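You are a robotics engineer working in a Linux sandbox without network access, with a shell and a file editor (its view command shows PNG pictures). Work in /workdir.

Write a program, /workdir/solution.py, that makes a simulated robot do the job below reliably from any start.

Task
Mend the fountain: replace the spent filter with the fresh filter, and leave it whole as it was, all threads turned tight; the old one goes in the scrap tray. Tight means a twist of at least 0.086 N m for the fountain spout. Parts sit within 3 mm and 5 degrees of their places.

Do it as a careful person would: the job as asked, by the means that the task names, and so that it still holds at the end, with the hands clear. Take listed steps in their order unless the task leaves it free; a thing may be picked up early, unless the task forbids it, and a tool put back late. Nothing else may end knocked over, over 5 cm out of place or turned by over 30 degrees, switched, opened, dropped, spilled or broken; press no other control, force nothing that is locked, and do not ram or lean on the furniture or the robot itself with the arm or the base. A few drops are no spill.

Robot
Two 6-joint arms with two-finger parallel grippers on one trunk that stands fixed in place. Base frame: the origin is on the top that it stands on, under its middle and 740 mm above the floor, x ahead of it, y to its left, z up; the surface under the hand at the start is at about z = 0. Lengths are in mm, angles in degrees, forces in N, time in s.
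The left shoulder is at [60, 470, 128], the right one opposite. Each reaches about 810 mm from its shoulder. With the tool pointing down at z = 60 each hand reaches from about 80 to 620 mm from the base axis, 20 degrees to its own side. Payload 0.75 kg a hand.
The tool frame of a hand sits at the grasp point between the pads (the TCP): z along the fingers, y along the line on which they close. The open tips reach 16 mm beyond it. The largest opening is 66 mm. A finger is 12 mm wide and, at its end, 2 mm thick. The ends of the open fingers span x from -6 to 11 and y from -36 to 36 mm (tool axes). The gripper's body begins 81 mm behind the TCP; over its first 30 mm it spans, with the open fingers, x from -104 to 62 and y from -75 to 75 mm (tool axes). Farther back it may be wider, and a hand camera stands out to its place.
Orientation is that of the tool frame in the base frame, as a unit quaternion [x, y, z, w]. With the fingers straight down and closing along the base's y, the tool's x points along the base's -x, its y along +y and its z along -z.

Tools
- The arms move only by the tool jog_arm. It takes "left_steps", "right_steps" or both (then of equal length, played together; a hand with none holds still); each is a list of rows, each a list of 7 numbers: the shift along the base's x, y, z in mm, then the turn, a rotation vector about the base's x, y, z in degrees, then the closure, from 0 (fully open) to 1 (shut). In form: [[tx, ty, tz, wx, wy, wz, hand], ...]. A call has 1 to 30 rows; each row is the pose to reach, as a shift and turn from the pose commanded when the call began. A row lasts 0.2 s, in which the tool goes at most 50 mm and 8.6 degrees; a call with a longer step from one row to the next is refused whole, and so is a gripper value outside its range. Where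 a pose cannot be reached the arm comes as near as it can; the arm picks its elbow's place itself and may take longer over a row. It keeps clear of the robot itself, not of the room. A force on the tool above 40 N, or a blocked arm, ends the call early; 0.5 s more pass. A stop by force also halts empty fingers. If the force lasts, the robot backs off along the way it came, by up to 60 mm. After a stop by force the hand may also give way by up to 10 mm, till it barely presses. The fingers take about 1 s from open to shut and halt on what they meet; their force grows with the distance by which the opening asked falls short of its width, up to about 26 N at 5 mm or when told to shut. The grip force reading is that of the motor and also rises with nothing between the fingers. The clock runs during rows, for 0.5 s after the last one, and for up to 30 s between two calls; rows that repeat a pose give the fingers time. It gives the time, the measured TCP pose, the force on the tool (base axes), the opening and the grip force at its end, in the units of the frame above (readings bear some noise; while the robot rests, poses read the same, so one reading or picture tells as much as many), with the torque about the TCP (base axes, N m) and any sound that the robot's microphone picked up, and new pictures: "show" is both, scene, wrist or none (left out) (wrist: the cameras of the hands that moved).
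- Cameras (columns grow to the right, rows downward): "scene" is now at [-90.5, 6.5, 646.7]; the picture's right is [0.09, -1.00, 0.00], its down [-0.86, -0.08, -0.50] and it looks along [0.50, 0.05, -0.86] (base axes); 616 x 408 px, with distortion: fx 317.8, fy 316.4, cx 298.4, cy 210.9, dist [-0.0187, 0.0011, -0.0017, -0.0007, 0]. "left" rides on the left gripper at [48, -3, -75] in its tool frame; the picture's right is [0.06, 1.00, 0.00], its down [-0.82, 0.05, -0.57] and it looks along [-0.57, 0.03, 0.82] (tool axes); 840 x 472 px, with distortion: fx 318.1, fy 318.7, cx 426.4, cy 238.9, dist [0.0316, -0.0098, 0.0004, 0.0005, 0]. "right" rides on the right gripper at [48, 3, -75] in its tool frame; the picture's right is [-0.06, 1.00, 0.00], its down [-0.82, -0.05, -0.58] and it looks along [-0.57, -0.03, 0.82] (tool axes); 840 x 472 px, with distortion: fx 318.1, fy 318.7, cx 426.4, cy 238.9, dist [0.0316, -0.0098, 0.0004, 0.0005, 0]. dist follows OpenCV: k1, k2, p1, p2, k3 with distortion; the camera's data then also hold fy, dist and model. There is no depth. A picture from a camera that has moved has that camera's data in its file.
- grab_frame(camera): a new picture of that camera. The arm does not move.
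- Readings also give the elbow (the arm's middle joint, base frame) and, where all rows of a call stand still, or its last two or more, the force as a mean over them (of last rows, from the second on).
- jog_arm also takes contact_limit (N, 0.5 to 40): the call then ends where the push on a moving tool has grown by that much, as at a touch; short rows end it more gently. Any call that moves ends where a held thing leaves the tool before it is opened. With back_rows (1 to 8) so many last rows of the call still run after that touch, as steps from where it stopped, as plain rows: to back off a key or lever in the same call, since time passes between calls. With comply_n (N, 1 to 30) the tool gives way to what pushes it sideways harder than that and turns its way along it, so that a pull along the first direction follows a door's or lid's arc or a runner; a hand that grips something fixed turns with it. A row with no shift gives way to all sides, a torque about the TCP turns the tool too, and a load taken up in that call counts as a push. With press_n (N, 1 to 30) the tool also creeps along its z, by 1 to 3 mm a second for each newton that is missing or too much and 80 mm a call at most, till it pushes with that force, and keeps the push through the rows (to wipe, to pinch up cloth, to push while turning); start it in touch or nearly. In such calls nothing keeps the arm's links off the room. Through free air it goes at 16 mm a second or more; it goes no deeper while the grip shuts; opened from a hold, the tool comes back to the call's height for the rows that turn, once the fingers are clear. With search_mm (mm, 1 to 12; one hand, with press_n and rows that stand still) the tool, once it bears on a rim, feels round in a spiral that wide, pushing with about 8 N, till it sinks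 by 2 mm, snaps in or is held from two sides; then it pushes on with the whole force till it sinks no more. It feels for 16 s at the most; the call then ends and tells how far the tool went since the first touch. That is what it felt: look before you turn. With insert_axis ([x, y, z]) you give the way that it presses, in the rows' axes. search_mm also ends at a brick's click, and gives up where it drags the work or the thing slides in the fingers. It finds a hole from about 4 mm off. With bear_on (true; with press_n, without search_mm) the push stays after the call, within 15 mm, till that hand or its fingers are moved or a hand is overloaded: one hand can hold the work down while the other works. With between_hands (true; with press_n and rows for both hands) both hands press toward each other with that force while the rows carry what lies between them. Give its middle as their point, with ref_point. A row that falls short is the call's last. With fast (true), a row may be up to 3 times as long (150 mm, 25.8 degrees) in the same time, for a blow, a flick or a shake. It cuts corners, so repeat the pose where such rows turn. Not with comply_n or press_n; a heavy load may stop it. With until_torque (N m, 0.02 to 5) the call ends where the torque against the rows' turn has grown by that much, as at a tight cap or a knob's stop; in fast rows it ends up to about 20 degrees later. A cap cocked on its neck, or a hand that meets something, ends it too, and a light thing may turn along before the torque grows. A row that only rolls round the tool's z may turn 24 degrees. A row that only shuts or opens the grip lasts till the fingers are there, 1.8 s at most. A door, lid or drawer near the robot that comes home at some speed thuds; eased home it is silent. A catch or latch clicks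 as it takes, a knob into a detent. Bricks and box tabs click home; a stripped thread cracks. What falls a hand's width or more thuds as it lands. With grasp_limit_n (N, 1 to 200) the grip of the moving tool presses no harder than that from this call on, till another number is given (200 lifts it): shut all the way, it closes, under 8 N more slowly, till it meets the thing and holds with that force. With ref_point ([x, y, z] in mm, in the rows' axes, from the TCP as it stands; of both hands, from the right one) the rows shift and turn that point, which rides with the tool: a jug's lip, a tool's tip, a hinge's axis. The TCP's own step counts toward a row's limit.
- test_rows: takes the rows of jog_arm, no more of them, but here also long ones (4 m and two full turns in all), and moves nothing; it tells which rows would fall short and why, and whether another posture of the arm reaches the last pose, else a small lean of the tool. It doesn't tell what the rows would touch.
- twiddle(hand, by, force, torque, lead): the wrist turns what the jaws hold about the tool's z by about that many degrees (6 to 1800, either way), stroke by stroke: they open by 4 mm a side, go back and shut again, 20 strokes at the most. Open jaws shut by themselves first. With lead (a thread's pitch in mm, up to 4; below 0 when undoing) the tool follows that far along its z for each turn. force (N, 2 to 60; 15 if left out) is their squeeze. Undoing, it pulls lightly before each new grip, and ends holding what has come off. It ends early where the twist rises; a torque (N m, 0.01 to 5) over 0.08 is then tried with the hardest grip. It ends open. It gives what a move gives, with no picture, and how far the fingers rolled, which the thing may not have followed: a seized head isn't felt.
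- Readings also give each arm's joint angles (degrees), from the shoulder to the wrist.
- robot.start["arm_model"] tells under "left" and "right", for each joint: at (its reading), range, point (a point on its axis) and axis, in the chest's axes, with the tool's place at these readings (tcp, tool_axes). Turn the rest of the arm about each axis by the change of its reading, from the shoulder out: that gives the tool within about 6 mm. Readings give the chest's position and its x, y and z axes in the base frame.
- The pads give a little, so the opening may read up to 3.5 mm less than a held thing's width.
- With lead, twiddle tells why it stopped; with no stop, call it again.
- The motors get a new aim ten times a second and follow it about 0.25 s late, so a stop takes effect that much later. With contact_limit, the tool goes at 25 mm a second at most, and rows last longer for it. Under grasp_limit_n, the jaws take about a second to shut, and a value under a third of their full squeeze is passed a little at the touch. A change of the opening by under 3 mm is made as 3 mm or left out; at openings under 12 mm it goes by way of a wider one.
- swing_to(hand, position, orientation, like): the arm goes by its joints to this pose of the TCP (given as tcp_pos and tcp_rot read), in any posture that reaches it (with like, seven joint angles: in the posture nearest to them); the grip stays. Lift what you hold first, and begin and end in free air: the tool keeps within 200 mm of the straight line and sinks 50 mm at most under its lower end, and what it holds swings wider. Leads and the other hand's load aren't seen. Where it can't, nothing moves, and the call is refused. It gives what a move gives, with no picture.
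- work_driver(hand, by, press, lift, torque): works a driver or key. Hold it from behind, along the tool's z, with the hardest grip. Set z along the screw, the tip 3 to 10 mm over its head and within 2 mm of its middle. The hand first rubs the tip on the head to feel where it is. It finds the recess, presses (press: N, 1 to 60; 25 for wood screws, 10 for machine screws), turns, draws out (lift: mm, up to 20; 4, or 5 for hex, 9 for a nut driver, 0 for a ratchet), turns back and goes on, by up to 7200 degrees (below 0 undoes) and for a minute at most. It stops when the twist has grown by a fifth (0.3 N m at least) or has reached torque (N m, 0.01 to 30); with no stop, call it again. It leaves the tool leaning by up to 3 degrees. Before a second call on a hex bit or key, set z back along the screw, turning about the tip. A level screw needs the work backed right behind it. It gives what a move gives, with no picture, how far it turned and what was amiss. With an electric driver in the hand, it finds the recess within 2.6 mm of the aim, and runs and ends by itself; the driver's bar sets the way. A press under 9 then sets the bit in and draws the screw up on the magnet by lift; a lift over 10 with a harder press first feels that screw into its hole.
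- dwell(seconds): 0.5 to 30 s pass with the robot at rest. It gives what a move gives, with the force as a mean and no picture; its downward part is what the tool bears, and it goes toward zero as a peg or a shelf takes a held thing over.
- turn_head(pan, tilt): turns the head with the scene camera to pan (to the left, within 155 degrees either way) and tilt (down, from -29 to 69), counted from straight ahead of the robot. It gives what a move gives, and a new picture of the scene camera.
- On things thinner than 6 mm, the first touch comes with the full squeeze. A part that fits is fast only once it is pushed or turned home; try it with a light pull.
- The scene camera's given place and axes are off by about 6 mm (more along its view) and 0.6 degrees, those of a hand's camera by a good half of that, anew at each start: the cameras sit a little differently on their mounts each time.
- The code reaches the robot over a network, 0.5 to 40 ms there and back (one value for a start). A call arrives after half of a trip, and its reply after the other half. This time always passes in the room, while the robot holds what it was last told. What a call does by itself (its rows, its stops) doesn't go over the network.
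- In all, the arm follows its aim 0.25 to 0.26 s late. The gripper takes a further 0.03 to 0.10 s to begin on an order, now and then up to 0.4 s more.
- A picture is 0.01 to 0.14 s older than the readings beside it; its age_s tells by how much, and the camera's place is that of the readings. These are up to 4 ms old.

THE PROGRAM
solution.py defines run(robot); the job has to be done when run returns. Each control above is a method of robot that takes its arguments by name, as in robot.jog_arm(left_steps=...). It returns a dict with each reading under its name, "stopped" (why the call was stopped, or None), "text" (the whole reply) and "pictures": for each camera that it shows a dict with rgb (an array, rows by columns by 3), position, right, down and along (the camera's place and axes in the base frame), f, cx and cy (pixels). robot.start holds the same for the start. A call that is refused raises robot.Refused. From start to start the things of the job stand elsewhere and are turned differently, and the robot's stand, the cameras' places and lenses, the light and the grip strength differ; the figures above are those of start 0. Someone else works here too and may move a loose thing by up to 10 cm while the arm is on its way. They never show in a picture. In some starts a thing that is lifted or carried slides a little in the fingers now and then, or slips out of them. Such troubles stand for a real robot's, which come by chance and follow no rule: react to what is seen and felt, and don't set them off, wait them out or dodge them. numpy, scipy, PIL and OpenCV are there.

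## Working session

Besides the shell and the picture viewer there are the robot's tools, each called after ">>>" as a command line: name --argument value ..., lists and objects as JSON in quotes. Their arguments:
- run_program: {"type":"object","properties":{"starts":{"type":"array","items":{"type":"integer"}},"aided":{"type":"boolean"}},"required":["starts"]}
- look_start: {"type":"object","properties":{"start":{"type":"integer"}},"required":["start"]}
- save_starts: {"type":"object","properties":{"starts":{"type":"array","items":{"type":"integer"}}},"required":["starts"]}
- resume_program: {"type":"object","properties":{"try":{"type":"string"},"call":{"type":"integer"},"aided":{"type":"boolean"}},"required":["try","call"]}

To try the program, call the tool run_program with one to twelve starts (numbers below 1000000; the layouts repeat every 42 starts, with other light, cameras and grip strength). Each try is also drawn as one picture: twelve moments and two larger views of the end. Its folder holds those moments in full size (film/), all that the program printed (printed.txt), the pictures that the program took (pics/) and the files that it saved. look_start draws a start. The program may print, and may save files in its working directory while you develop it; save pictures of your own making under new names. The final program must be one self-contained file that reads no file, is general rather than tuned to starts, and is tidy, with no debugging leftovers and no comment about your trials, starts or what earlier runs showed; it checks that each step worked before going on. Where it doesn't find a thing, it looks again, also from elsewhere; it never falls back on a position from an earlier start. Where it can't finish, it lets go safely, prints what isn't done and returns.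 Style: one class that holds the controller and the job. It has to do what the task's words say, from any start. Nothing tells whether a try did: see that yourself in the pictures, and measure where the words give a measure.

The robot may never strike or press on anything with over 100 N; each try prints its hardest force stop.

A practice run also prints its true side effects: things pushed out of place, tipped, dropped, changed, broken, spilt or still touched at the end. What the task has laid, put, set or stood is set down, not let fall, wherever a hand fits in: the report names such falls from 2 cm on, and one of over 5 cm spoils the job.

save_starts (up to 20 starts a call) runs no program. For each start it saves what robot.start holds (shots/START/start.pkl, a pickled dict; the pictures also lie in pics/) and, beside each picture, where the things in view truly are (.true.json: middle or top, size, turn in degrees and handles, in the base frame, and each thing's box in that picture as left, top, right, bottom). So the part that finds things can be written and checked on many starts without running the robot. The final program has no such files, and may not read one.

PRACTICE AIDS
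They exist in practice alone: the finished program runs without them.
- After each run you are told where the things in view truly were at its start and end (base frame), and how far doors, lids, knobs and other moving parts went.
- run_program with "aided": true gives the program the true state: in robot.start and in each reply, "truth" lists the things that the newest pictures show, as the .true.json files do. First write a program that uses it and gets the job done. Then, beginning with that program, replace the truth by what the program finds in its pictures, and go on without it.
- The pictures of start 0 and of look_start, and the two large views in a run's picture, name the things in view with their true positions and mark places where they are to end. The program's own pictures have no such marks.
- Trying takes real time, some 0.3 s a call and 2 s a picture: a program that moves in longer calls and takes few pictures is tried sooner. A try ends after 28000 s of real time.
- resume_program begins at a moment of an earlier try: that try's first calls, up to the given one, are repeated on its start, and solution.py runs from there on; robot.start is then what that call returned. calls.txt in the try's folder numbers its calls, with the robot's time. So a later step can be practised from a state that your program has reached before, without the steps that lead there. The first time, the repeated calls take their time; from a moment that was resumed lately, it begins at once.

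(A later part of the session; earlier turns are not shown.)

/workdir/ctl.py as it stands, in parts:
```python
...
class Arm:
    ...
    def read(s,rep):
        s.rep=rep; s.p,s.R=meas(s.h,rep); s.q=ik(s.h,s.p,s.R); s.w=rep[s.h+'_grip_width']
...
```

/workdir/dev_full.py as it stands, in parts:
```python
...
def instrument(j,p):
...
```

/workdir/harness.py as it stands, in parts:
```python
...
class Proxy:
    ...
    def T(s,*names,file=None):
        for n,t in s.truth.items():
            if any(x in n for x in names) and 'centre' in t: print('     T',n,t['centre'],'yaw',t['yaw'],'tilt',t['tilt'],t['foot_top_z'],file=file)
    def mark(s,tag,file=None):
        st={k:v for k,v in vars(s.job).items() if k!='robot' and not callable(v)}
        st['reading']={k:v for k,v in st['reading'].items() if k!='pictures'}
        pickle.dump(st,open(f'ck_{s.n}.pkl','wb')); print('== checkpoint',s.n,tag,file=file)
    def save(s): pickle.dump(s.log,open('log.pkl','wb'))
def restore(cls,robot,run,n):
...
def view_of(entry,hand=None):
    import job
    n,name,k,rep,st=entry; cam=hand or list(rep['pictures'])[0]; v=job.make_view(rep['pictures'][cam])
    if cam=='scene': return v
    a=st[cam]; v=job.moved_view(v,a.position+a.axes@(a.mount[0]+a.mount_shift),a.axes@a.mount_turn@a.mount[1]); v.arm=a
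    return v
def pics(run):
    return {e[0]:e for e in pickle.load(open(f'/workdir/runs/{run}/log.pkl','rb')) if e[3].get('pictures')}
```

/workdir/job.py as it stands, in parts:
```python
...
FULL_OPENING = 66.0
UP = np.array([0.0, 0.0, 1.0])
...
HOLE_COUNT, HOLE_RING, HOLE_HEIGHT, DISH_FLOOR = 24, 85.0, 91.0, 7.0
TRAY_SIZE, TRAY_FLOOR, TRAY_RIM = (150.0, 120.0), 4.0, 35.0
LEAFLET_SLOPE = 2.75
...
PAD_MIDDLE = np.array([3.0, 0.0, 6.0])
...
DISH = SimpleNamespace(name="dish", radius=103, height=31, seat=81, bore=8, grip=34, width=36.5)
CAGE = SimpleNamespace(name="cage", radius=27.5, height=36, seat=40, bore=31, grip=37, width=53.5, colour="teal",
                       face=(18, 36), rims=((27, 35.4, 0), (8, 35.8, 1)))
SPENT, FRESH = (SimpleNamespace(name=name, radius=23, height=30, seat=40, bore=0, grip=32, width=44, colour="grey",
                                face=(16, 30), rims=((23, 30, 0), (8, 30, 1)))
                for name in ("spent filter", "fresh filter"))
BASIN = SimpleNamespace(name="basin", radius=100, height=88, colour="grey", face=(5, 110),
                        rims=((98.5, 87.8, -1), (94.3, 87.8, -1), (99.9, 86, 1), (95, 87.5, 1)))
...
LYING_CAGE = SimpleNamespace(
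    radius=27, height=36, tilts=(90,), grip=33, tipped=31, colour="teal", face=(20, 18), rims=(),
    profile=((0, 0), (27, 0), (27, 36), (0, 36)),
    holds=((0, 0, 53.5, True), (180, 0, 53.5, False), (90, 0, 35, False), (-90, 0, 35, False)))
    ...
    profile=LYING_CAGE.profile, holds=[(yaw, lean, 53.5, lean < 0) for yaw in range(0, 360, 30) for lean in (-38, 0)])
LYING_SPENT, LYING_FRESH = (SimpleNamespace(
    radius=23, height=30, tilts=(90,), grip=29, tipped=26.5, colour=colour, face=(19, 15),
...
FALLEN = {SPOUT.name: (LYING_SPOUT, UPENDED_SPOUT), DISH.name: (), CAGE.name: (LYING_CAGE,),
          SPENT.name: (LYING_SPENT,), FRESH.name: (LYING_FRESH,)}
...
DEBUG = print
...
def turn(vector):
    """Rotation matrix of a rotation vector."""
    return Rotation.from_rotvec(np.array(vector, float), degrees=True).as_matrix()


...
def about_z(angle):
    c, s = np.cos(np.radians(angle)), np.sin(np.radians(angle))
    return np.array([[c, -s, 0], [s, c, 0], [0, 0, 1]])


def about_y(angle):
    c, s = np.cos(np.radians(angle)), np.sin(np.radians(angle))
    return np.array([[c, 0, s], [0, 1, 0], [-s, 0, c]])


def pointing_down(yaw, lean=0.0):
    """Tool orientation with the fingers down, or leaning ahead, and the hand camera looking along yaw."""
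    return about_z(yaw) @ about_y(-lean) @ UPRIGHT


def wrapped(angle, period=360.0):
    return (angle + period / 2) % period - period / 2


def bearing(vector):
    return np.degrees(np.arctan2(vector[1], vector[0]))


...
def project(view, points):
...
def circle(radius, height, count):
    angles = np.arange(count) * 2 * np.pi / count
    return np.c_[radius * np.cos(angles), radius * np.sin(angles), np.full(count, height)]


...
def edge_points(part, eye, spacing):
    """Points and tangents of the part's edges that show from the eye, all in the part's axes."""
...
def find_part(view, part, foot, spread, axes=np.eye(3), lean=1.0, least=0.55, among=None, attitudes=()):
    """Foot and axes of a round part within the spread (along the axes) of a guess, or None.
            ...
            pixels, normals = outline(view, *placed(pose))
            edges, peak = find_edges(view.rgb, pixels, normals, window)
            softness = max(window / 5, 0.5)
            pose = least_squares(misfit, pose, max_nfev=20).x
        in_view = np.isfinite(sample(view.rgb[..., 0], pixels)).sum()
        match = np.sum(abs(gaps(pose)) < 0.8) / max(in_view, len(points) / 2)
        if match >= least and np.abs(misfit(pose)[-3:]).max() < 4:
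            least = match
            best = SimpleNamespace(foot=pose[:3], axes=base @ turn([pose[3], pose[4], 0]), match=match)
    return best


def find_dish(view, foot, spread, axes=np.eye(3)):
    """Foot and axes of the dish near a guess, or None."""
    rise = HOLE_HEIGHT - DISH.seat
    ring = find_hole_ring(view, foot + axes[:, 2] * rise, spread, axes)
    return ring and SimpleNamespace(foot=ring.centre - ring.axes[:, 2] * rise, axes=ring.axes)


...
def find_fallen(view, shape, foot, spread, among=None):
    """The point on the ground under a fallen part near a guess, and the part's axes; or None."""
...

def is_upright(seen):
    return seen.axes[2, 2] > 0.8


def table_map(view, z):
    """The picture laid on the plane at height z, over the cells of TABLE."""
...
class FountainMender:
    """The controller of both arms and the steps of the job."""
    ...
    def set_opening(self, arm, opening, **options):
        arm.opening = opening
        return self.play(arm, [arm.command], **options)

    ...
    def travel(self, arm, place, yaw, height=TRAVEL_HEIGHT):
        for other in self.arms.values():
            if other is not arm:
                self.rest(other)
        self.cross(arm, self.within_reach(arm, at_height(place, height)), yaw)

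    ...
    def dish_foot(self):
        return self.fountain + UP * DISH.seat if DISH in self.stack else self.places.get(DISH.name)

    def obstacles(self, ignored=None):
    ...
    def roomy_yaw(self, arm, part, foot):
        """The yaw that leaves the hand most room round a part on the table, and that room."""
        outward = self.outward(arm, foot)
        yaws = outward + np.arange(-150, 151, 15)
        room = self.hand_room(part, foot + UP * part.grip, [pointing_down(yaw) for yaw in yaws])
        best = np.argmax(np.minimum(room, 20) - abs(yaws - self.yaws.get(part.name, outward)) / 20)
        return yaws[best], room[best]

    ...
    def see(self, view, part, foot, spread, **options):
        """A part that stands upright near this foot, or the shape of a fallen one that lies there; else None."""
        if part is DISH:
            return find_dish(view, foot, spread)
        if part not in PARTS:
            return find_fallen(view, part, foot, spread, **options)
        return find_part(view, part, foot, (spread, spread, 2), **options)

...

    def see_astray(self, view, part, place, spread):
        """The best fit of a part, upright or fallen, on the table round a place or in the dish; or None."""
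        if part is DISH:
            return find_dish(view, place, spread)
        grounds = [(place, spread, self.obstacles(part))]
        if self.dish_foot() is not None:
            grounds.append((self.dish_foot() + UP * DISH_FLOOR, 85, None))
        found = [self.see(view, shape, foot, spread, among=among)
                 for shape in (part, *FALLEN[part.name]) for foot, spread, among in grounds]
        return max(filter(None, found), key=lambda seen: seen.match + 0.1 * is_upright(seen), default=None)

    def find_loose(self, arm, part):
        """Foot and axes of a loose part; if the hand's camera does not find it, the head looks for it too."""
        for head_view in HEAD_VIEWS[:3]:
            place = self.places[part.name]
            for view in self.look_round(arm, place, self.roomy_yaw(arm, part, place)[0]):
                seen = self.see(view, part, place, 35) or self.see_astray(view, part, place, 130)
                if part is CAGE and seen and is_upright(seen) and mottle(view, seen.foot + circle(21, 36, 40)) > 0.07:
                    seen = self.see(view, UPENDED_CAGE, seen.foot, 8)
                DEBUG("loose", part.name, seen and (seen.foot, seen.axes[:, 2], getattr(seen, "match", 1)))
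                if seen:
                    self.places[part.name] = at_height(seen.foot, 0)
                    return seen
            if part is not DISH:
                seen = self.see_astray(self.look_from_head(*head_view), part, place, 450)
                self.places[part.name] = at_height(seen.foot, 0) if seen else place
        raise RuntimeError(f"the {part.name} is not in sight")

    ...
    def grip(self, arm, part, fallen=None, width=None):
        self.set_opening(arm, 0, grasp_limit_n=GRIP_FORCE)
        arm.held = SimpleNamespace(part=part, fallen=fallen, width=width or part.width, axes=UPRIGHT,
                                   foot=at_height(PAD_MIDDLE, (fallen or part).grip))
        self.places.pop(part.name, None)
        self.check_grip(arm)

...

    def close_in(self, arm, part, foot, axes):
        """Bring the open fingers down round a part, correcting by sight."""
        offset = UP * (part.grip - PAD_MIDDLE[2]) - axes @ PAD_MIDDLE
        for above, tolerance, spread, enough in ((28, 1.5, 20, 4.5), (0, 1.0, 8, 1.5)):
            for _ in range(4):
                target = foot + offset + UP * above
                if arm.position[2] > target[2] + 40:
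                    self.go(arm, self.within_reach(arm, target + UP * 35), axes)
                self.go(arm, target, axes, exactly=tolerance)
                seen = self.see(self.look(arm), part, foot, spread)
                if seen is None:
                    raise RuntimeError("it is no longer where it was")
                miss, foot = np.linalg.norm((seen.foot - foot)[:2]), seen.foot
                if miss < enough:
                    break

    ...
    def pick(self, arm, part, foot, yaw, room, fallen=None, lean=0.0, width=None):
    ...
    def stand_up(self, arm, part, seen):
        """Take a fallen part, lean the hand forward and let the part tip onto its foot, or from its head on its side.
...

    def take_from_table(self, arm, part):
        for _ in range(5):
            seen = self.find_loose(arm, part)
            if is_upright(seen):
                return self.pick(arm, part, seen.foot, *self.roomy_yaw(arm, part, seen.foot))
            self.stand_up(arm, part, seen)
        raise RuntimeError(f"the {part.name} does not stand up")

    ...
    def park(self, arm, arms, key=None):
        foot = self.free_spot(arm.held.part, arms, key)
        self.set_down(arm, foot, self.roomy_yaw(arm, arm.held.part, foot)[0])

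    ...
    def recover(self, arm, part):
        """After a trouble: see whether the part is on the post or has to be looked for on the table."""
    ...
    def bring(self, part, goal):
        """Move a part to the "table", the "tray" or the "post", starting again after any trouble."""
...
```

>>> run_program --starts '[60,61,62,64,65,66,67,68,69,70]' --aided true

```text
start 60: the program ran to its end; ended at 870 s after 584 calls; force stops 0; side effects: none; picture: runs/038_start60/film.png
truly, at the start (base frame, mm): fountain basin middle [181.0, -39.0, 61.0], turned -103.0 degrees; fresh filter middle [296.0, -299.0, 15.0], turned -57.0 degrees; drinking dish middle [181.0, -39.0, 97.0], turned -103.0 degrees; fountain spout middle [181.0, -39.0, 128.0], turned -103.0 degrees; scrap top [327.0, 297.0, 4.0], turned -68.0 degrees; leaflet middle [507.0, -79.0, 133.0], turned -78.0 degrees; scrap tray middle [327.0, 297.0, 18.0], turned -68.0 degrees
truly, at the end (base frame, mm): fountain basin middle [181.0, -39.0, 61.0], turned -103.0 degrees; filter cage middle [181.0, -38.0, 58.0], turned -96.0 degrees; drinking dish middle [181.0, -38.0, 97.0], turned -103.0 degrees; fountain spout middle [181.0, -39.0, 128.0], turned 47.0 degrees; spent filter middle [327.0, 297.0, 19.0], turned -3.0 degrees; scrap top [327.0, 297.0, 4.0], turned -68.0 degrees; scrap tray middle [327.0, 297.0, 18.0], turned -68.0 degrees
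SLIP 110 spout [ 228. -224.   55.] from post 189
Starting again with the spout: the spout is not in the fingers.
   at 110 ['park', 'set_down', 'go2']
   !! 187 jog_arm ['stopped in row 7 (right hand): the held thing left the tool; the commanded pose is now the measured one']
Starting again with the spout: the spout is not in the fingers.
   at 187 ['park', 'set_down', 'go2']
   !! 306 jog_arm ['stopped in row 11 (left hand): the held thing left the tool; the commanded pose is now the measured one']
Starting again with the spent filter: the spent filter is not in the fingers.
   at 306 ['take_from_post', 'go2', 'go']
SLIP 330 spent filter [190. -40.  84.] from post 2
Starting again with the spent filter: the spent filter is not in the fingers.
   at 330 ['take_from_post', 'go2', 'check_grip']
The fountain is whole again with the fresh filter; the spent one is in the tray.

start 61: the program ran to its end; ended at 891 s after 601 calls; force stops 0; side effects: none; picture: runs/038_start61/film.png
truly, at the start (base frame, mm): fountain basin middle [227.0, -18.0, 61.0], turned -94.0 degrees; fresh filter middle [342.0, -226.0, 15.0], turned 14.0 degrees; drinking dish middle [227.0, -18.0, 97.0], turned -94.0 degrees; fountain spout middle [227.0, -18.0, 128.0], turned -94.0 degrees; scrap top [268.0, 349.0, 4.0], turned -57.0 degrees; leaflet middle [567.0, -92.0, 133.0], turned -102.0 degrees; scrap tray middle [268.0, 349.0, 18.0], turned -57.0 degrees
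truly, at the end (base frame, mm): fountain basin middle [230.0, -24.0, 61.0], turned -99.0 degrees; fresh filter middle [231.0, -23.0, 55.0], turned 43.0 degrees; filter cage middle [231.0, -23.0, 58.0], turned -130.0 degrees; drinking dish middle [230.0, -24.0, 97.0], turned -99.0 degrees; fountain spout middle [230.0, -24.0, 128.0], turned -82.0 degrees; spent filter middle [266.0, 350.0, 19.0], turned 14.0 degrees; scrap top [268.0, 349.0, 4.0], turned -57.0 degrees; scrap tray middle [268.0, 349.0, 18.0], turned -57.0 degrees
Starting again with the cage: it is no longer where it was.
   at 241 ['take_from_table', 'pick', 'close_in']
   !! 265 jog_arm ['stopped in row 6 (right hand): the held thing left the tool; the commanded pose is now the measured one']
Starting again with the cage: the cage is not in the fingers.
   at 265 ['take_from_table', 'pick', 'rise']
SLIP 288 cage [ 190. -350.   75.] from post 341
Starting again with the cage: the cage is not in the fingers.
   at 288 ['take_from_table', 'pick', 'rise']
   !! 391 jog_arm ['heard: thud']
SLIP 391 spout [ 269. -110.  175.] from post 111
Starting again with the spout: the spout is not in the fingers.
   at 391 ['put_on_post', 'visit_fountain', 'look_round']
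Starting again with the spout: it is no longer where it was.
   at 413 ['take_from_table', 'stand_up', 'pick']
The fountain is whole again with the fresh filter; the spent one is in the tray.

start 62: the program ran to its end; ended at 783 s after 540 calls; force stops 0; side effects: none; picture: runs/038_start62/film.png
truly, at the start (base frame, mm): fountain basin middle [282.0, -112.0, 61.0], turned -97.0 degrees; fresh filter middle [109.0, -148.0, 15.0], turned 144.0 degrees; drinking dish middle [282.0, -112.0, 97.0], turned -97.0 degrees; fountain spout middle [282.0, -112.0, 128.0], turned -97.0 degrees; scrap top [280.0, 264.0, 4.0], turned -99.0 degrees; leaflet middle [533.0, -132.0, 133.0], turned -88.0 degrees; scrap tray middle [280.0, 264.0, 18.0], turned -99.0 degrees
truly, at the end (base frame, mm): fountain basin middle [281.0, -112.0, 61.0], turned -97.0 degrees; fresh filter middle [281.0, -111.0, 55.0], turned 150.0 degrees; drinking dish middle [282.0, -112.0, 97.0], turned -97.0 degrees; fountain spout middle [281.0, -112.0, 128.0], turned -105.0 degrees; spent filter middle [281.0, 262.0, 19.0], turned -23.0 degrees; scrap top [280.0, 264.0, 4.0], turned -99.0 degrees; scrap tray middle [280.0, 264.0, 18.0], turned -99.0 degrees; leaflet middle [533.0, -132.0, 133.0], turned -88.0 degrees
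SLIP 113 spout [   3. -240.   68.] from post 303
Starting again with the spout: the spout is not in the fingers.
   at 113 ['park', 'set_down', 'go2']
   !! 248 jog_arm ['heard: thud']
SLIP 248 spent filter [197.  58. 123.] from post 189
Starting again with the spent filter: the spent filter is not in the fingers.
   at 248 ['park', 'set_down', 'go2']
Starting again with the spout: it is no longer where it was.
   at 398 ['take_from_table', 'pick', 'close_in']
Starting again with the spout: it is no longer where it was.
   at 415 ['take_from_table', 'stand_up', 'pick']
The fountain is whole again with the fresh filter; the spent one is in the tray.

start 64: the program ran to its end; ended at 1152 s after 675 calls; force stops 0; side effects: none; picture: runs/038_start64/film.png
truly, at the start (base frame, mm): fountain basin middle [346.0, 23.0, 61.0], turned -98.0 degrees; fresh filter middle [263.0, -249.0, 15.0], turned -171.0 degrees; drinking dish middle [346.0, 23.0, 97.0], turned -98.0 degrees; fountain spout middle [346.0, 23.0, 128.0], turned -98.0 degrees; scrap top [212.0, 268.0, 4.0], turned -70.0 degrees; scrap tray middle [212.0, 268.0, 18.0], turned -70.0 degrees; leaflet middle [584.0, 122.0, 133.0], turned -89.0 degrees
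truly, at the end (base frame, mm): fountain basin middle [346.0, 23.0, 61.0], turned -98.0 degrees; fresh filter middle [347.0, 23.0, 55.0], turned 63.0 degrees; filter cage middle [287.0, 3.0, 37.0], turned 89.0 degrees; drinking dish middle [356.0, 420.0, 16.0], turned -51.0 degrees; fountain spout middle [46.0, 241.0, 16.0], turned -138.0 degrees; spent filter middle [214.0, 268.0, 19.0], turned -23.0 degrees; scrap top [212.0, 268.0, 4.0], turned -70.0 degrees; scrap tray middle [212.0, 268.0, 18.0], turned -70.0 degrees
   !! 223 jog_arm ['heard: thud']
SLIP 223 fresh filter [ 211. -117.  176.] from post 188
Starting again with the fresh filter: the fresh filter is not in the fingers.
   at 223 ['park', 'set_down', 'travel']
SLIP 311 cage [312.  83. 172.] from post 71
Starting again with the cage: the cage is not in the fingers.
   at 311 ['put_on_post', 'visit_fountain', 'look_round']
Starting again with the cage: the cage is not in sight.
   at 363 ['take_from_table', 'find_loose']
Starting again with the cage: the cage is not in sight.
   at 415 ['take_from_table', 'find_loose']
Starting again with the cage: the cage is not in sight.
   at 467 ['take_from_table', 'find_loose']
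Starting again with the cage: the cage is not in sight.
   at 519 ['take_from_table', 'find_loose']
Starting again with the cage: the cage is not in sight.
   at 571 ['take_from_table', 'find_loose']
Starting again with the cage: the cage is not in sight.
   at 623 ['take_from_table', 'find_loose']
Starting again with the cage: the cage is not in sight.
   at 675 ['take_from_table', 'find_loose']
Stopped: the cage does not get to the post. Not done: cage to the post, dish to the post, spout to the post

start 65: the program ran to its end; ended at 799 s after 551 calls; force stops 0; side effects: none; picture: runs/038_start65/film.png
truly, at the start (base frame, mm): fountain basin middle [231.0, -2.0, 61.0], turned -72.0 degrees; fresh filter middle [306.0, -204.0, 15.0], turned -88.0 degrees; drinking dish middle [231.0, -2.0, 97.0], turned -72.0 degrees; fountain spout middle [231.0, -2.0, 128.0], turned -72.0 degrees; scrap top [227.0, 295.0, 4.0], turned -88.0 degrees; leaflet middle [518.0, 2.0, 133.0], turned -91.0 degrees; scrap tray middle [227.0, 295.0, 18.0], turned -88.0 degrees
truly, at the end (base frame, mm): fountain basin middle [231.0, -2.0, 61.0], turned -72.0 degrees; drinking dish middle [231.0, -2.0, 97.0], turned -72.0 degrees; fountain spout middle [231.0, -2.0, 128.0], turned 37.0 degrees; spent filter middle [225.0, 294.0, 19.0], turned -3.0 degrees; scrap top [227.0, 295.0, 4.0], turned -88.0 degrees; scrap tray middle [227.0, 295.0, 18.0], turned -88.0 degrees
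   !! 157 jog_arm ['heard: thud']
SLIP 157 cage [ 269. -181.  175.] from post 179
Starting again with the cage: the cage is not in the fingers.
   at 157 ['park', 'set_down', 'travel']
Starting again with the fresh filter: it is no longer where it was.
   at 284 ['take_from_table', 'pick', 'close_in']
SLIP 318 fresh filter [238.  -2.  71.] from post 4
Starting again with the fresh filter: the fresh filter is not in the fingers.
   at 318 ['put_on_post', 'lower', 'go2']
The fountain is whole again with the fresh filter; the spent one is in the tray.

start 66: the program ran to its end; ended at 736 s after 491 calls; force stops 0; side effects: none; picture: runs/038_start66/film.png
truly, at the start (base frame, mm): fountain basin middle [228.0, -47.0, 61.0], turned -143.0 degrees; fresh filter middle [298.0, -262.0, 15.0], turned 77.0 degrees; drinking dish middle [228.0, -47.0, 97.0], turned -143.0 degrees; fountain spout middle [228.0, -47.0, 128.0], turned -143.0 degrees; scrap top [262.0, 219.0, 4.0], turned -111.0 degrees; scrap tray middle [262.0, 219.0, 18.0], turned -111.0 degrees; leaflet middle [513.0, -47.0, 133.0], turned -95.0 degrees
truly, at the end (base frame, mm): fountain basin middle [218.0, -48.0, 61.0], turned -136.0 degrees; drinking dish middle [217.0, -48.0, 97.0], turned -136.0 degrees; fountain spout middle [218.0, -48.0, 128.0], turned 71.0 degrees; spent filter middle [263.0, 215.0, 19.0], turned -91.0 degrees; scrap top [262.0, 219.0, 4.0], turned -111.0 degrees; scrap tray middle [262.0, 219.0, 18.0], turned -111.0 degrees
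Starting again with the fresh filter: it is no longer where it was.
   at 209 ['take_from_table', 'pick', 'close_in']
   !! 227 jog_arm ['heard: thud']
SLIP 227 fresh filter [ 310. -179.  143.] from post 161
Starting again with the fresh filter: the fresh filter is not in the fingers.
   at 227 ['take_from_table', 'pick', 'rise']
   !! 338 jog_arm ['heard: thud']
SLIP 338 spout [ 352. -351.  134.] from post 333
Starting again with the spout: the spout is not in the fingers.
   at 338 ['take_from_table', 'pick', 'rise']
The fountain is whole again with the fresh filter; the spent one is in the tray.

start 67: the program ran to its end; ended at 1112 s after 623 calls; force stops 0; side effects: none; picture: runs/038_start67/film.png
truly, at the start (base frame, mm): fountain basin middle [257.0, 33.0, 61.0], turned -78.0 degrees; fresh filter middle [311.0, -186.0, 15.0], turned 4.0 degrees; drinking dish middle [257.0, 33.0, 97.0], turned -78.0 degrees; fountain spout middle [257.0, 33.0, 128.0], turned -78.0 degrees; scrap top [258.0, 259.0, 4.0], turned -106.0 degrees; scrap tray middle [258.0, 259.0, 18.0], turned -106.0 degrees; leaflet middle [544.0, -59.0, 133.0], turned -94.0 degrees
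truly, at the end (base frame, mm): fountain basin middle [257.0, 33.0, 61.0], turned -78.0 degrees; fresh filter middle [257.0, 32.0, 55.0], turned 21.0 degrees; filter cage middle [254.0, 41.0, 102.0], turned -34.0 degrees; drinking dish middle [56.0, 223.0, 16.0], turned -105.0 degrees; fountain spout middle [419.0, 353.0, 16.0], turned -32.0 degrees; spent filter middle [258.0, 258.0, 19.0], turned -29.0 degrees; scrap top [258.0, 259.0, 4.0], turned -106.0 degrees; scrap tray middle [258.0, 259.0, 18.0], turned -106.0 degrees
Starting again with the fresh filter: it is no longer where it was.
   at 208 ['take_from_table', 'pick', 'close_in']
SLIP 267 cage [270.  44. 175.] from post 15
Starting again with the cage: the cage is not in the fingers.
   at 267 ['put_on_post', 'visit_fountain', 'look_round']
Starting again with the cage: the left hand cannot get at the cage.
   at 285 ['take_from_table', 'stand_up', 'pick']
Starting again with the cage: the cage is not in sight.
   at 342 ['take_from_table', 'find_loose']
Starting again with the cage: the cage is not in sight.
   at 398 ['take_from_table', 'find_loose']
Starting again with the cage: the cage is not in sight.
   at 454 ['take_from_table', 'find_loose']
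Starting again with the cage: the cage is not in sight.
   at 511 ['take_from_table', 'find_loose']
Starting again with the cage: the cage is not in sight.
   at 567 ['take_from_table', 'find_loose']
Starting again with the cage: the cage is not in sight.
   at 623 ['take_from_table', 'find_loose']
Stopped: the cage does not get to the post. Not done: cage to the post, dish to the post, spout to the post

start 68: the program ran to its end; ended at 823 s after 579 calls; force stops 0; side effects: none; picture: runs/038_start68/film.png
truly, at the start (base frame, mm): fountain basin middle [334.0, -31.0, 61.0], turned -99.0 degrees; fresh filter middle [347.0, -269.0, 15.0], turned -110.0 degrees; drinking dish middle [334.0, -31.0, 97.0], turned -99.0 degrees; fountain spout middle [334.0, -31.0, 128.0], turned -99.0 degrees; scrap top [393.0, 261.0, 4.0], turned -89.0 degrees; scrap tray middle [393.0, 261.0, 18.0], turned -89.0 degrees; leaflet middle [583.0, 106.0, 133.0], turned -86.0 degrees
truly, at the end (base frame, mm): fountain basin middle [334.0, -32.0, 61.0], turned -99.0 degrees; filter cage middle [333.0, -32.0, 58.0], turned -98.0 degrees; drinking dish middle [334.0, -33.0, 97.0], turned -99.0 degrees; fountain spout middle [334.0, -32.0, 128.0], turned -120.0 degrees; spent filter middle [394.0, 260.0, 19.0], turned -150.0 degrees; scrap top [393.0, 261.0, 4.0], turned -89.0 degrees; scrap tray middle [393.0, 261.0, 18.0], turned -89.0 degrees
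   !! 325 jog_arm ['heard: thud']
SLIP 325 dish [ 205. -217.  175.] from post 226
Starting again with the dish: the dish is not in the fingers.
   at 325 ['put_on_post', 'travel', 'cross']
SLIP 377 spout [ 373. -130.  175.] from post 103
Starting again with the spout: the spout is not in the fingers.
   at 377 ['put_on_post', 'visit_fountain', 'look_round']
The fountain is whole again with the fresh filter; the spent one is in the tray.

start 69: the program ran to its end; ended at 713 s after 493 calls; force stops 0; side effects: none; picture: runs/038_start69/film.png
truly, at the start (base frame, mm): fountain basin middle [284.0, 25.0, 61.0], turned -155.0 degrees; fresh filter middle [385.0, -313.0, 15.0], turned -155.0 degrees; drinking dish middle [284.0, 25.0, 97.0], turned -155.0 degrees; fountain spout middle [284.0, 25.0, 128.0], turned -155.0 degrees; scrap top [419.0, 362.0, 4.0], turned -76.0 degrees; leaflet middle [561.0, -101.0, 133.0], turned -90.0 degrees; scrap tray middle [419.0, 362.0, 18.0], turned -76.0 degrees
truly, at the end (base frame, mm): fountain basin middle [282.0, 26.0, 61.0], turned -157.0 degrees; drinking dish middle [282.0, 26.0, 97.0], turned -157.0 degrees; fountain spout middle [282.0, 26.0, 128.0], turned -9.0 degrees; spent filter middle [417.0, 363.0, 19.0], turned -76.0 degrees; scrap top [419.0, 362.0, 4.0], turned -76.0 degrees; scrap tray middle [419.0, 362.0, 18.0], turned -76.0 degrees
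SLIP 170 cage [350. 207. 123.] from post 195
Starting again with the cage: the cage is not in the fingers.
   at 170 ['park', 'set_down', 'go2']
   !! 361 jog_arm ['heard: thud']
SLIP 361 spout [273. 160. 176.] from post 137
Starting again with the spout: the spout is not in the fingers.
   at 361 ['put_on_post', 'visit_fountain', 'look_round']
The fountain is whole again with the fresh filter; the spent one is in the tray.

start 70: the program ran to its end; ended at 724 s after 515 calls; force stops 0; side effects: none; picture: runs/038_start70/film.png
truly, at the start (base frame, mm): fountain basin middle [318.0, -35.0, 61.0], turned -126.0 degrees; fresh filter middle [308.0, -242.0, 15.0], turned 137.0 degrees; drinking dish middle [318.0, -35.0, 97.0], turned -126.0 degrees; fountain spout middle [318.0, -35.0, 128.0], turned -126.0 degrees; scrap top [263.0, 226.0, 4.0], turned -63.0 degrees; scrap tray middle [263.0, 226.0, 18.0], turned -63.0 degrees; leaflet middle [584.0, 103.0, 133.0], turned -88.0 degrees
truly, at the end (base frame, mm): fountain basin middle [317.0, -36.0, 61.0], turned -125.0 degrees; filter cage middle [317.0, -36.0, 58.0], turned -132.0 degrees; drinking dish middle [317.0, -35.0, 97.0], turned -125.0 degrees; fountain spout middle [317.0, -36.0, 128.0], turned 92.0 degrees; spent filter middle [266.0, 226.0, 19.0], turned -151.0 degrees; scrap top [263.0, 226.0, 4.0], turned -63.0 degrees; scrap tray middle [263.0, 226.0, 18.0], turned -63.0 degrees
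SLIP 109 spout [333. -69. 179.] from post 39
Starting again with the spout: the spout is not in the fingers.
   at 109 ['park', 'set_down', 'travel']
SLIP 182 cage [330. -27. 144.] from post 4
Starting again with the cage: the cage is not in the fingers.
   at 182 ['take_from_post', 'go2', 'check_grip']
Starting again with the fresh filter: it is no longer where it was.
   at 285 ['take_from_table', 'pick', 'close_in']
The fountain is whole again with the fresh filter; the spent one is in the tray.
```

```bash
cd /workdir; python - <<'EOF'
import harness,numpy as np
from PIL import Image,ImageDraw
ims=[]
for run,lo,hi in (('038_start64',311,330),('038_start67',267,290)):
    P=harness.pics(run); ks=[k for k in sorted(P) if lo<k<hi][:3]; print(ks)
    for k in ks:
        p=list(P[k][3]['pictures'].values())[0]; im=Image.fromarray(p['rgb']).crop((170,0,670,330)); ImageDraw.Draw(im).text((3,3),run+' '+str(k),fill=(255,255,0)); ims.append(np.array(im))
        print(k,[(t['centre'],t['tilt'],t['foot_top_z']) for t in P[k][3]['truth'] if 'cage' in t['name'] and 'centre' in t])
Image.fromarray(np.vstack([np.hstack(ims[:3]),np.hstack(ims[3:])])).save('tmp/m.png')
EOF
awk '/before cage post/{f=1} f' runs/038_start67/debug.txt | head -12 | cut -c1-170; awk '/before spout post/{f=1} f' runs/038_start62/debug.txt | head -22 | cut -c1-170
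```

```text
[315, 317, 319]
315 [([287.0, 3.0, 37.0], 90, [3.0, 70.0])]
317 [([287.0, 3.0, 37.0], 90, [3.0, 70.0])]
319 [([287.0, 3.0, 37.0], 90, [3.0, 70.0])]
[271, 273, 275]
271 [([254.0, 41.0, 102.0], 43, [65.0, 139.0])]
273 [([254.0, 41.0, 102.0], 43, [65.0, 139.0])]
275 [([254.0, 41.0, 102.0], 43, [65.0, 139.0])]
== checkpoint 252 before cage post
256 loose cage (array([444.95, 246.1 ,   0.81]), array([0., 0., 1.]), np.float64(0.7751937984496124))
256 take cage [444.95 246.1    0.81] -0.18377474135821714 37.74264260285046 None 0.0 None
267 LOST cage [254.12  26.47 175.96] 66.1
267 None
283 loose cage None
285 loose cage (array([278.16,  56.9 ,  -1.15]), array([ 0.07,  0.09, -0.99]), np.float64(0.6075949367088608))
285 take cage [278.16  56.9   -1.15] 230.42042432571216 -52.68319775050348 (180,) -38 53.5
285 None
302 loose cage None
304 loose cage None
306 loose cage None
== checkpoint 392 before spout post
394 loose spout (array([   1.91, -240.29,    1.15]), array([-0.,  0.,  1.]), np.float64(0.8962962962962963))
394 take spout [   1.91 -240.29    1.15] 14.19207050175963 75.15574498186507 None 0.0 None
398 None
406 loose spout (array([ -36.12, -329.35,    0.85]), array([ 0.82, -0.47,  0.33]), np.float64(0.7354838709677419))
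406 take spout [ -36.12 -329.35    0.85] 150.31765658813563 28.701666540874285 (74,) 0 43.5
415 None
425 loose spout (array([ -48.58, -321.  ,    1.04]), array([-0.,  0.,  1.]), np.float64(0.8656716417910447))
425 take spout [ -48.58 -321.      1.04] 21.08034633551044 30.086354864224234 None 0.0 None
449 over post spout [  0.58  -0.3  127.46] [ 1.94  0.33 28.61] [-0.65 -0.58]
452 seated spout 118.15034872068951
464 stroke 0 117.17870924227894 43.5
477 stroke 1 116.26280476351633 44.2
487 stroke 2 114.5570290206973 43.8
497 stroke 3 113.35734180502335 43.2
534 twists [0.12 0.14 0.14 0.09 0.19 0.23 0.35 0.43] after 1092.5
539 seat spout (array([ -0.48,   1.06, 112.67]), array([-0.67,  0.36,  0.  ]))
     T fountain basin [281.0, -112.0, 61.0] yaw -97.0 tilt 0 [0.0, 123.0]
     T fountain spout [281.0, -112.0, 128.0] yaw -105.0 tilt 0 [112.0, 144.0]
```

View /workdir/tmp/m.png

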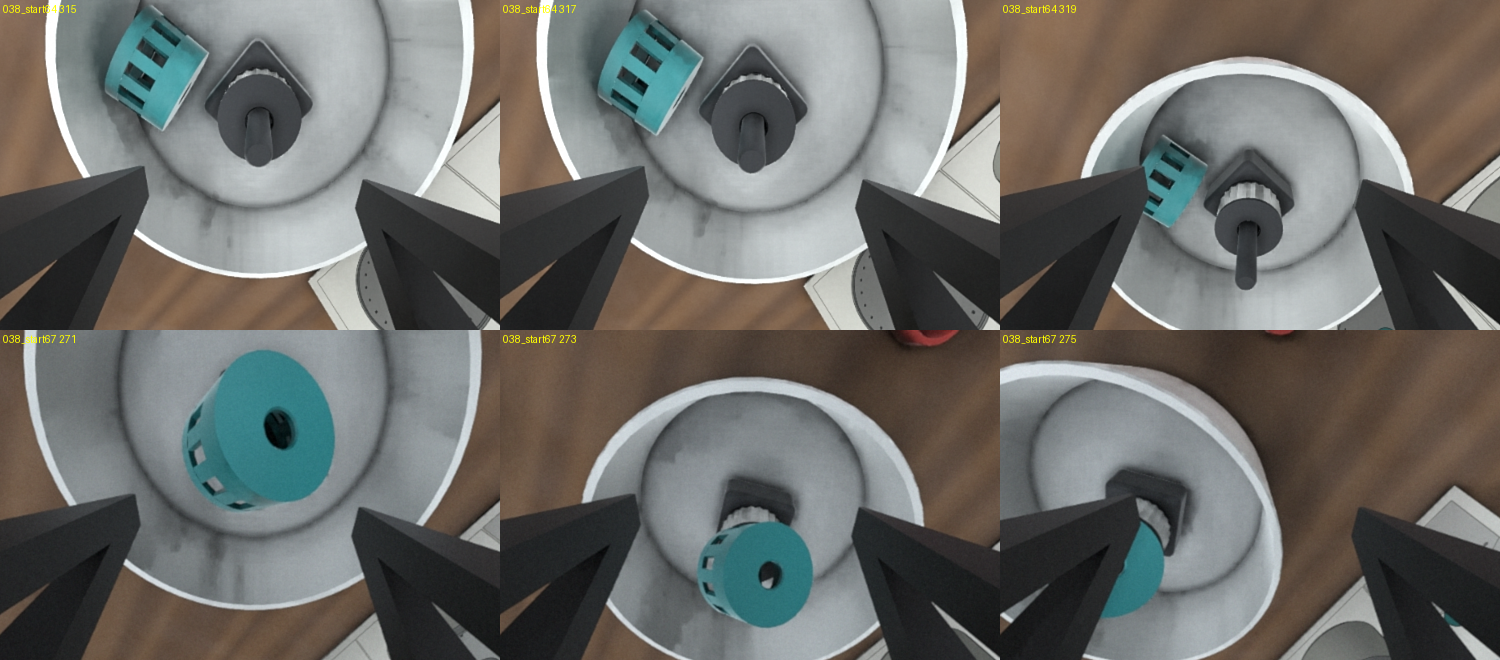

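```bash
cd /workdir && python - <<'EOF'
s=open('job.py').read()
def rep(a,b,n=1):
    global s
    assert s.count(a)>=1,a
    s=s.replace(a,b)
rep('''LYING_SPENT, LYING_FRESH = (''','''HANGING_CAGE = SimpleNamespace(
    radius=27, height=36, tilts=(25, 45), grip=37, colour="teal", face=(18, 36), rims=((8, 36, 1),),
    profile=LYING_CAGE.profile, holds=((0, 0, 53.5, False), (180, 0, 53.5, False)))
LYING_SPENT, LYING_FRESH = (''')
rep("TRAY_SIZE, TRAY_FLOOR","BASIN_FLOOR, HANGING_HEIGHT = 9.5, 71.0\nTRAY_SIZE, TRAY_FLOOR")
rep("axes=base @ turn([pose[3], pose[4], 0]), match=match)","axes=base @ turn([pose[3], pose[4], 0]), match=match, shape=part)")
rep("* rise, axes=ring.axes)","* rise, axes=ring.axes, shape=DISH)")
rep('''def is_upright(seen):
    return seen.axes[2, 2] > 0.8


''','')
old=s[s.index("    def see_astray(self, view, part, place, spread):"):s.index("    def find_loose(self, arm, part):")]
rep(old,'''    def see_astray(self, view, part, place, spread):
        """The best fit of a part in any attitude round a place, be it on the table, in the dish or in the basin."""
        if part is DISH:
            return find_dish(view, place, spread)
        shapes, hollows = (part, *FALLEN[part.name]), []
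        if self.dish_foot() is not None:
            hollows.append((shapes, self.dish_foot() + UP * DISH_FLOOR, 85))
        if DISH not in self.stack:
            hollows.append((shapes, self.fountain + UP * BASIN_FLOOR, 75))
        if part is CAGE:
            hollows.append(([HANGING_CAGE], self.fountain + UP * HANGING_HEIGHT, 21))
        found = [self.see(view, shape, place, spread, among=self.obstacles(part)) for shape in shapes]
        found += [self.see(view, shape, foot, width) for some, foot, width in hollows for shape in some
                  if np.linalg.norm((foot - place)[:2]) < spread + width]
        return max(filter(None, found), key=lambda seen: seen.match + 0.1 * (seen.shape is part), default=None)

''')
rep("if part is CAGE and seen and is_upright(seen) and mottle","if seen and seen.shape is CAGE and mottle")
rep("def close_in(self, arm, part, foot, axes):","def close_in(self, arm, part, foot, axes, shift=0.0):")
rep("- PAD_MIDDLE[2]) - axes @ PAD_MIDDLE\n","- PAD_MIDDLE[2]) - axes @ PAD_MIDDLE + shift\n")
rep('''    def take_from_table(self, arm, part):
        for _ in range(5):
            seen = self.find_loose(arm, part)
            if is_upright(seen):
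                return self.pick(arm, part, seen.foot, *self.roomy_yaw(arm, part, seen.foot))
            self.stand_up(arm, part, seen)
''','''    def fish_out(self, arm, part, seen):
        """Take a part from the basin's floor, with the fingers along the wall and the camera outside it."""
        fallen = None if seen.shape is part else seen.shape
        inward, outward = bearing(self.fountain - seen.foot), self.outward(arm, seen.foot)
        holds = [(bearing(seen.axes[:, 2]) + hold[0], hold[2]) for hold in fallen.holds] if fallen else []
        yaw, width = min(holds, key=lambda hold: abs(wrapped(hold[0] - inward)), default=(inward, part.width))
        yaw = outward + np.clip(wrapped(yaw - outward), -163, 163)
        DEBUG("fish", part.name, seen.foot - self.fountain, fallen and fallen.tilts, yaw - inward, width)
        self.travel(arm, seen.foot, yaw)
        self.set_opening(arm, min(width + 12, FULL_OPENING))
        self.close_in(arm, seen.shape, seen.foot, pointing_down(yaw), about_z(inward) @ [5, 0, 6])
        self.grip(arm, part, fallen, width)
        self.park(arm, [arm])

    def take_from_table(self, arm, part):
        for _ in range(5):
            seen = self.find_loose(arm, part)
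            if np.linalg.norm((seen.foot - self.fountain)[:2]) < BASIN.radius and seen.foot[2] < SPENT.seat:
                self.fish_out(arm, part, seen)
            elif seen.shape is part:
                return self.pick(arm, part, seen.foot, *self.roomy_yaw(arm, part, seen.foot))
            else:
                self.stand_up(arm, part, seen)
''')
open('job.py','w').write(s)
EOF
cat > dev_res.py <<'EOF'
# resume from a checkpoint and carry on with the remaining steps
import sys; sys.path.insert(0,'/workdir')
from job import *
import job, harness, traceback, dev_full
RUN,N='038_start67',267
def run(robot):
    j,p=harness.restore(FountainMender,robot,RUN,N); dev_full.instrument(j,p)
    try:
        j.recover(j.main,CAGE)
        j.bring(CAGE,'post'); p.T('cage','basin')
    except Exception as e: print(p.n,traceback.format_exc()[-600:]); p.mark('end')
    finally: p.save()
EOF
cp dev_res.py solution.py; python - <<'EOF'
import harness,pickle,time
from job import *
for run,n,ks in (('038_start67',267,(271,273,275,283,285)),('038_start64',311,(315,319,321,323,325))):
    j=FountainMender.__new__(FountainMender); vars(j).update(pickle.load(open(f'runs/{run}/ck_{n}.pkl','rb'))); j.stack=[FRESH]
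    P=harness.pics(run)
    for k in ks:
        if k not in P: continue
        v=harness.view_of(P[k]); v.rgb*=v.arm.balance; t=time.time()
        s=j.see(v,CAGE,j.places['cage'],35); print(k,'near',s and s.match,end=' ')
        s=j.see_astray(v,CAGE,j.places['cage'],130); print(s and (s.foot-j.fountain,s.axes[:,2],getattr(s.shape,'tilts',0),round(s.match,2)),round(time.time()-t,1))
EOF
```

```text
271 near None (array([ 0.03, 12.29, 70.12]), array([0.22, 0.65, 0.73]), (25, 45), np.float64(0.78)) 2.6
273 near None (array([ 0.16, 12.13, 70.16]), array([0.23, 0.64, 0.73]), (25, 45), np.float64(0.77)) 2.5
275 near None None 2.4
283 near None (array([-0.39, 12.37, 70.54]), array([0.22, 0.64, 0.74]), (25, 45), np.float64(0.69)) 2.4
285 near 0.6335877862595419 (array([-0.23, 12.88, 69.17]), array([0.22, 0.65, 0.73]), (25, 45), np.float64(0.88)) 2.1
315 near None (array([-59.1 , -19.89,   9.06]), array([ 1.  , -0.03,  0.  ]), (90,), np.float64(0.84)) 1.6
319 near None (array([-59.43, -20.06,   9.85]), array([ 1.  , -0.04,  0.  ]), (90,), np.float64(0.71)) 1.6
321 near None None 1.6
323 near None (array([-59.19, -19.79,   9.43]), array([ 1.  , -0.04, -0.  ]), (90,), np.float64(0.82)) 1.6
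325 near None (array([-58.96, -17.73,  10.94]), array([ 1.  , -0.02,  0.01]), (90,), np.float64(0.7)) 1.6
```

>>> resume_program --try "038_start67" --call 267 --aided true

```text
start 67: the program ran to its end; ended at 703 s after 186 calls; force stops 0; side effects: none; picture: runs/039_start67/film.png
truly, at the start (base frame, mm): fountain basin middle [257.0, 33.0, 61.0], turned -78.0 degrees; fresh filter middle [311.0, -186.0, 15.0], turned 4.0 degrees; drinking dish middle [257.0, 33.0, 97.0], turned -78.0 degrees; fountain spout middle [257.0, 33.0, 128.0], turned -78.0 degrees; scrap top [258.0, 259.0, 4.0], turned -106.0 degrees; scrap tray middle [258.0, 259.0, 18.0], turned -106.0 degrees; leaflet middle [544.0, -59.0, 133.0], turned -94.0 degrees
truly, at the end (base frame, mm): fountain basin middle [257.0, 33.0, 61.0], turned -78.0 degrees; fresh filter middle [257.0, 32.0, 55.0], turned 21.0 degrees; filter cage middle [254.0, 41.0, 102.0], turned -34.0 degrees; drinking dish middle [56.0, 223.0, 16.0], turned -105.0 degrees; fountain spout middle [419.0, 353.0, 16.0], turned -32.0 degrees; spent filter middle [258.0, 258.0, 19.0], turned -29.0 degrees; scrap top [258.0, 259.0, 4.0], turned -106.0 degrees; scrap tray middle [258.0, 259.0, 18.0], turned -106.0 degrees; leaflet middle [544.0, -59.0, 133.0], turned -94.0 degrees
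Starting again with the cage: it is no longer where it was.
   at call 289 ['take_from_table', 'stand_up', 'pick', 'close_in'] [260.52  48.81 107.59]
     T filter cage [254.0, 41.0, 102.0] yaw -34.0 tilt 43 [65.0, 139.0]
Starting again with the cage: it is no longer where it was.
   at call 313 ['take_from_table', 'stand_up', 'pick', 'close_in'] [260.32  48.6  108.89]
     T filter cage [254.0, 41.0, 102.0] yaw -34.0 tilt 43 [65.0, 139.0]
Starting again with the cage: it is no longer where it was.
   at call 336 ['take_from_table', 'stand_up', 'pick', 'close_in'] [261.02  47.11 108.97]
     T filter cage [254.0, 41.0, 102.0] yaw -34.0 tilt 43 [65.0, 139.0]
Starting again with the cage: it is no longer where it was.
   at call 360 ['take_from_table', 'stand_up', 'pick', 'close_in'] [260.63  48.31 108.59]
     T filter cage [254.0, 41.0, 102.0] yaw -34.0 tilt 43 [65.0, 139.0]
Starting again with the cage: it is no longer where it was.
   at call 383 ['take_from_table', 'stand_up', 'pick', 'close_in'] [261.32  47.92 108.59]
     T filter cage [254.0, 41.0, 102.0] yaw -34.0 tilt 43 [65.0, 139.0]
Starting again with the cage: it is no longer where it was.
   at call 404 ['take_from_table', 'stand_up', 'pick', 'close_in'] [260.48  48.75 135.31]
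     T filter cage [254.0, 41.0, 102.0] yaw -34.0 tilt 43 [65.0, 139.0]
Starting again with the cage: it is no longer where it was.
   at call 427 ['take_from_table', 'stand_up', 'pick', 'close_in'] [261.32  48.4  109.21]
     T filter cage [254.0, 41.0, 102.0] yaw -34.0 tilt 43 [65.0, 139.0]
Starting again with the cage: it is no longer where it was.
   at call 452 ['take_from_table', 'stand_up', 'pick', 'close_in'] [260.82  48.63 108.57]
     T filter cage [254.0, 41.0, 102.0] yaw -34.0 tilt 43 [65.0, 139.0]
453 Traceback (most recent call last):
  File "solution.py", line 10, in run
    j.bring(CAGE,'post'); p.T('cage','basin')
    ~~~~~~~^^^^^^^^^^^^^
  File "/workdir/dev_full.py", line 12, in marked
    p.mark('before '+part.name+' '+goal,log); bring(part,goal); p.T(part.name,'basin',file=log)
                                              ~~~~~^^^^^^^^^^^
  File "/workdir/job.py", line 1361, in bring
    raise RuntimeError(f"the {part.name} does not get to the {goal}")
RuntimeError: the cage does not get to the post

== checkpoint 453 end
```

```bash
cd /workdir; cat > t_dbg.py <<'EOF'
import harness,job,numpy as np,cv2
from job import *
from PIL import Image
P=harness.pics('039_start67'); ims=[]
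ks=[k for k in sorted(P) if 280<k<316]; print(ks)
for n in [k for k in ks if harness.view_of(P[k]).arm.position[2]<150][:6]:
    v=harness.view_of(P[n]); v.rgb*=v.arm.balance
    f=np.array([262,46,70.]); shape=HANGING_CAGE
    att=[about_z(y)@about_y(t) for y in range(0,360,15) for t in shape.tilts]
    s=find_part(v,shape,f+UP*13,(8,8,2.5),lean=6,least=.1,attitudes=att); u=find_fallen(v,shape,f,8)
    print(n,v.arm.position,s and (s.foot+s.axes[:,2]*18,s.axes[:,2],round(s.match,2)),u and u.match)
    im=v.rgb.clip(0,255).astype(np.uint8).copy()
    ax=about_z(71)@about_y(43); foot=f+UP*31-ax[:,2]*18
    for (foot,ax),col in [((foot,ax),(255,255,0))]+([((s.foot,s.axes),(255,0,0))] if s else []):
        pts,_=edge_points(shape,ax.T@(v.position-foot),3)
        for x,y in project(v,foot+pts@ax.T)+.5: cv2.circle(im,(int(x),int(y)),1,col,-1)
    ims.append(im[0:400,200:650])
while len(ims)<6: ims.append(ims[0]*0)
Image.fromarray(np.vstack([np.hstack(ims[:3]),np.hstack(ims[3:])])).save('tmp/m.png')
EOF
python t_dbg.py
```

```text
[281, 283, 286, 289, 290, 295, 297, 299, 301, 303, 305, 307, 311, 313, 314]
286 [261.47  48.57 133.59] (array([258.  ,  42.17,  99.85]), array([0.12, 0.5 , 0.86]), np.float64(0.43)) None
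289 [260.52  48.81 107.59] (array([259.16,  42.68,  98.84]), array([0.23, 0.65, 0.72]), np.float64(0.41)) None
290 [260.52  48.81 107.59] (array([259.19,  42.66,  98.82]), array([0.22, 0.66, 0.72]), np.float64(0.4)) None
311 [260.88  48.55 137.61] (array([260.04,  45.38, 101.64]), array([0.22, 0.64, 0.73]), np.float64(0.75)) 0.76875
313 [260.32  48.6  108.89] (array([256.52,  40.28, 100.71]), array([0.27, 0.75, 0.6 ]), np.float64(0.42)) None
314 [260.32  48.6  108.89] (array([256.21,  41.52, 100.34]), array([ 0.22, -0.36,  0.91]), np.float64(0.38)) None
```

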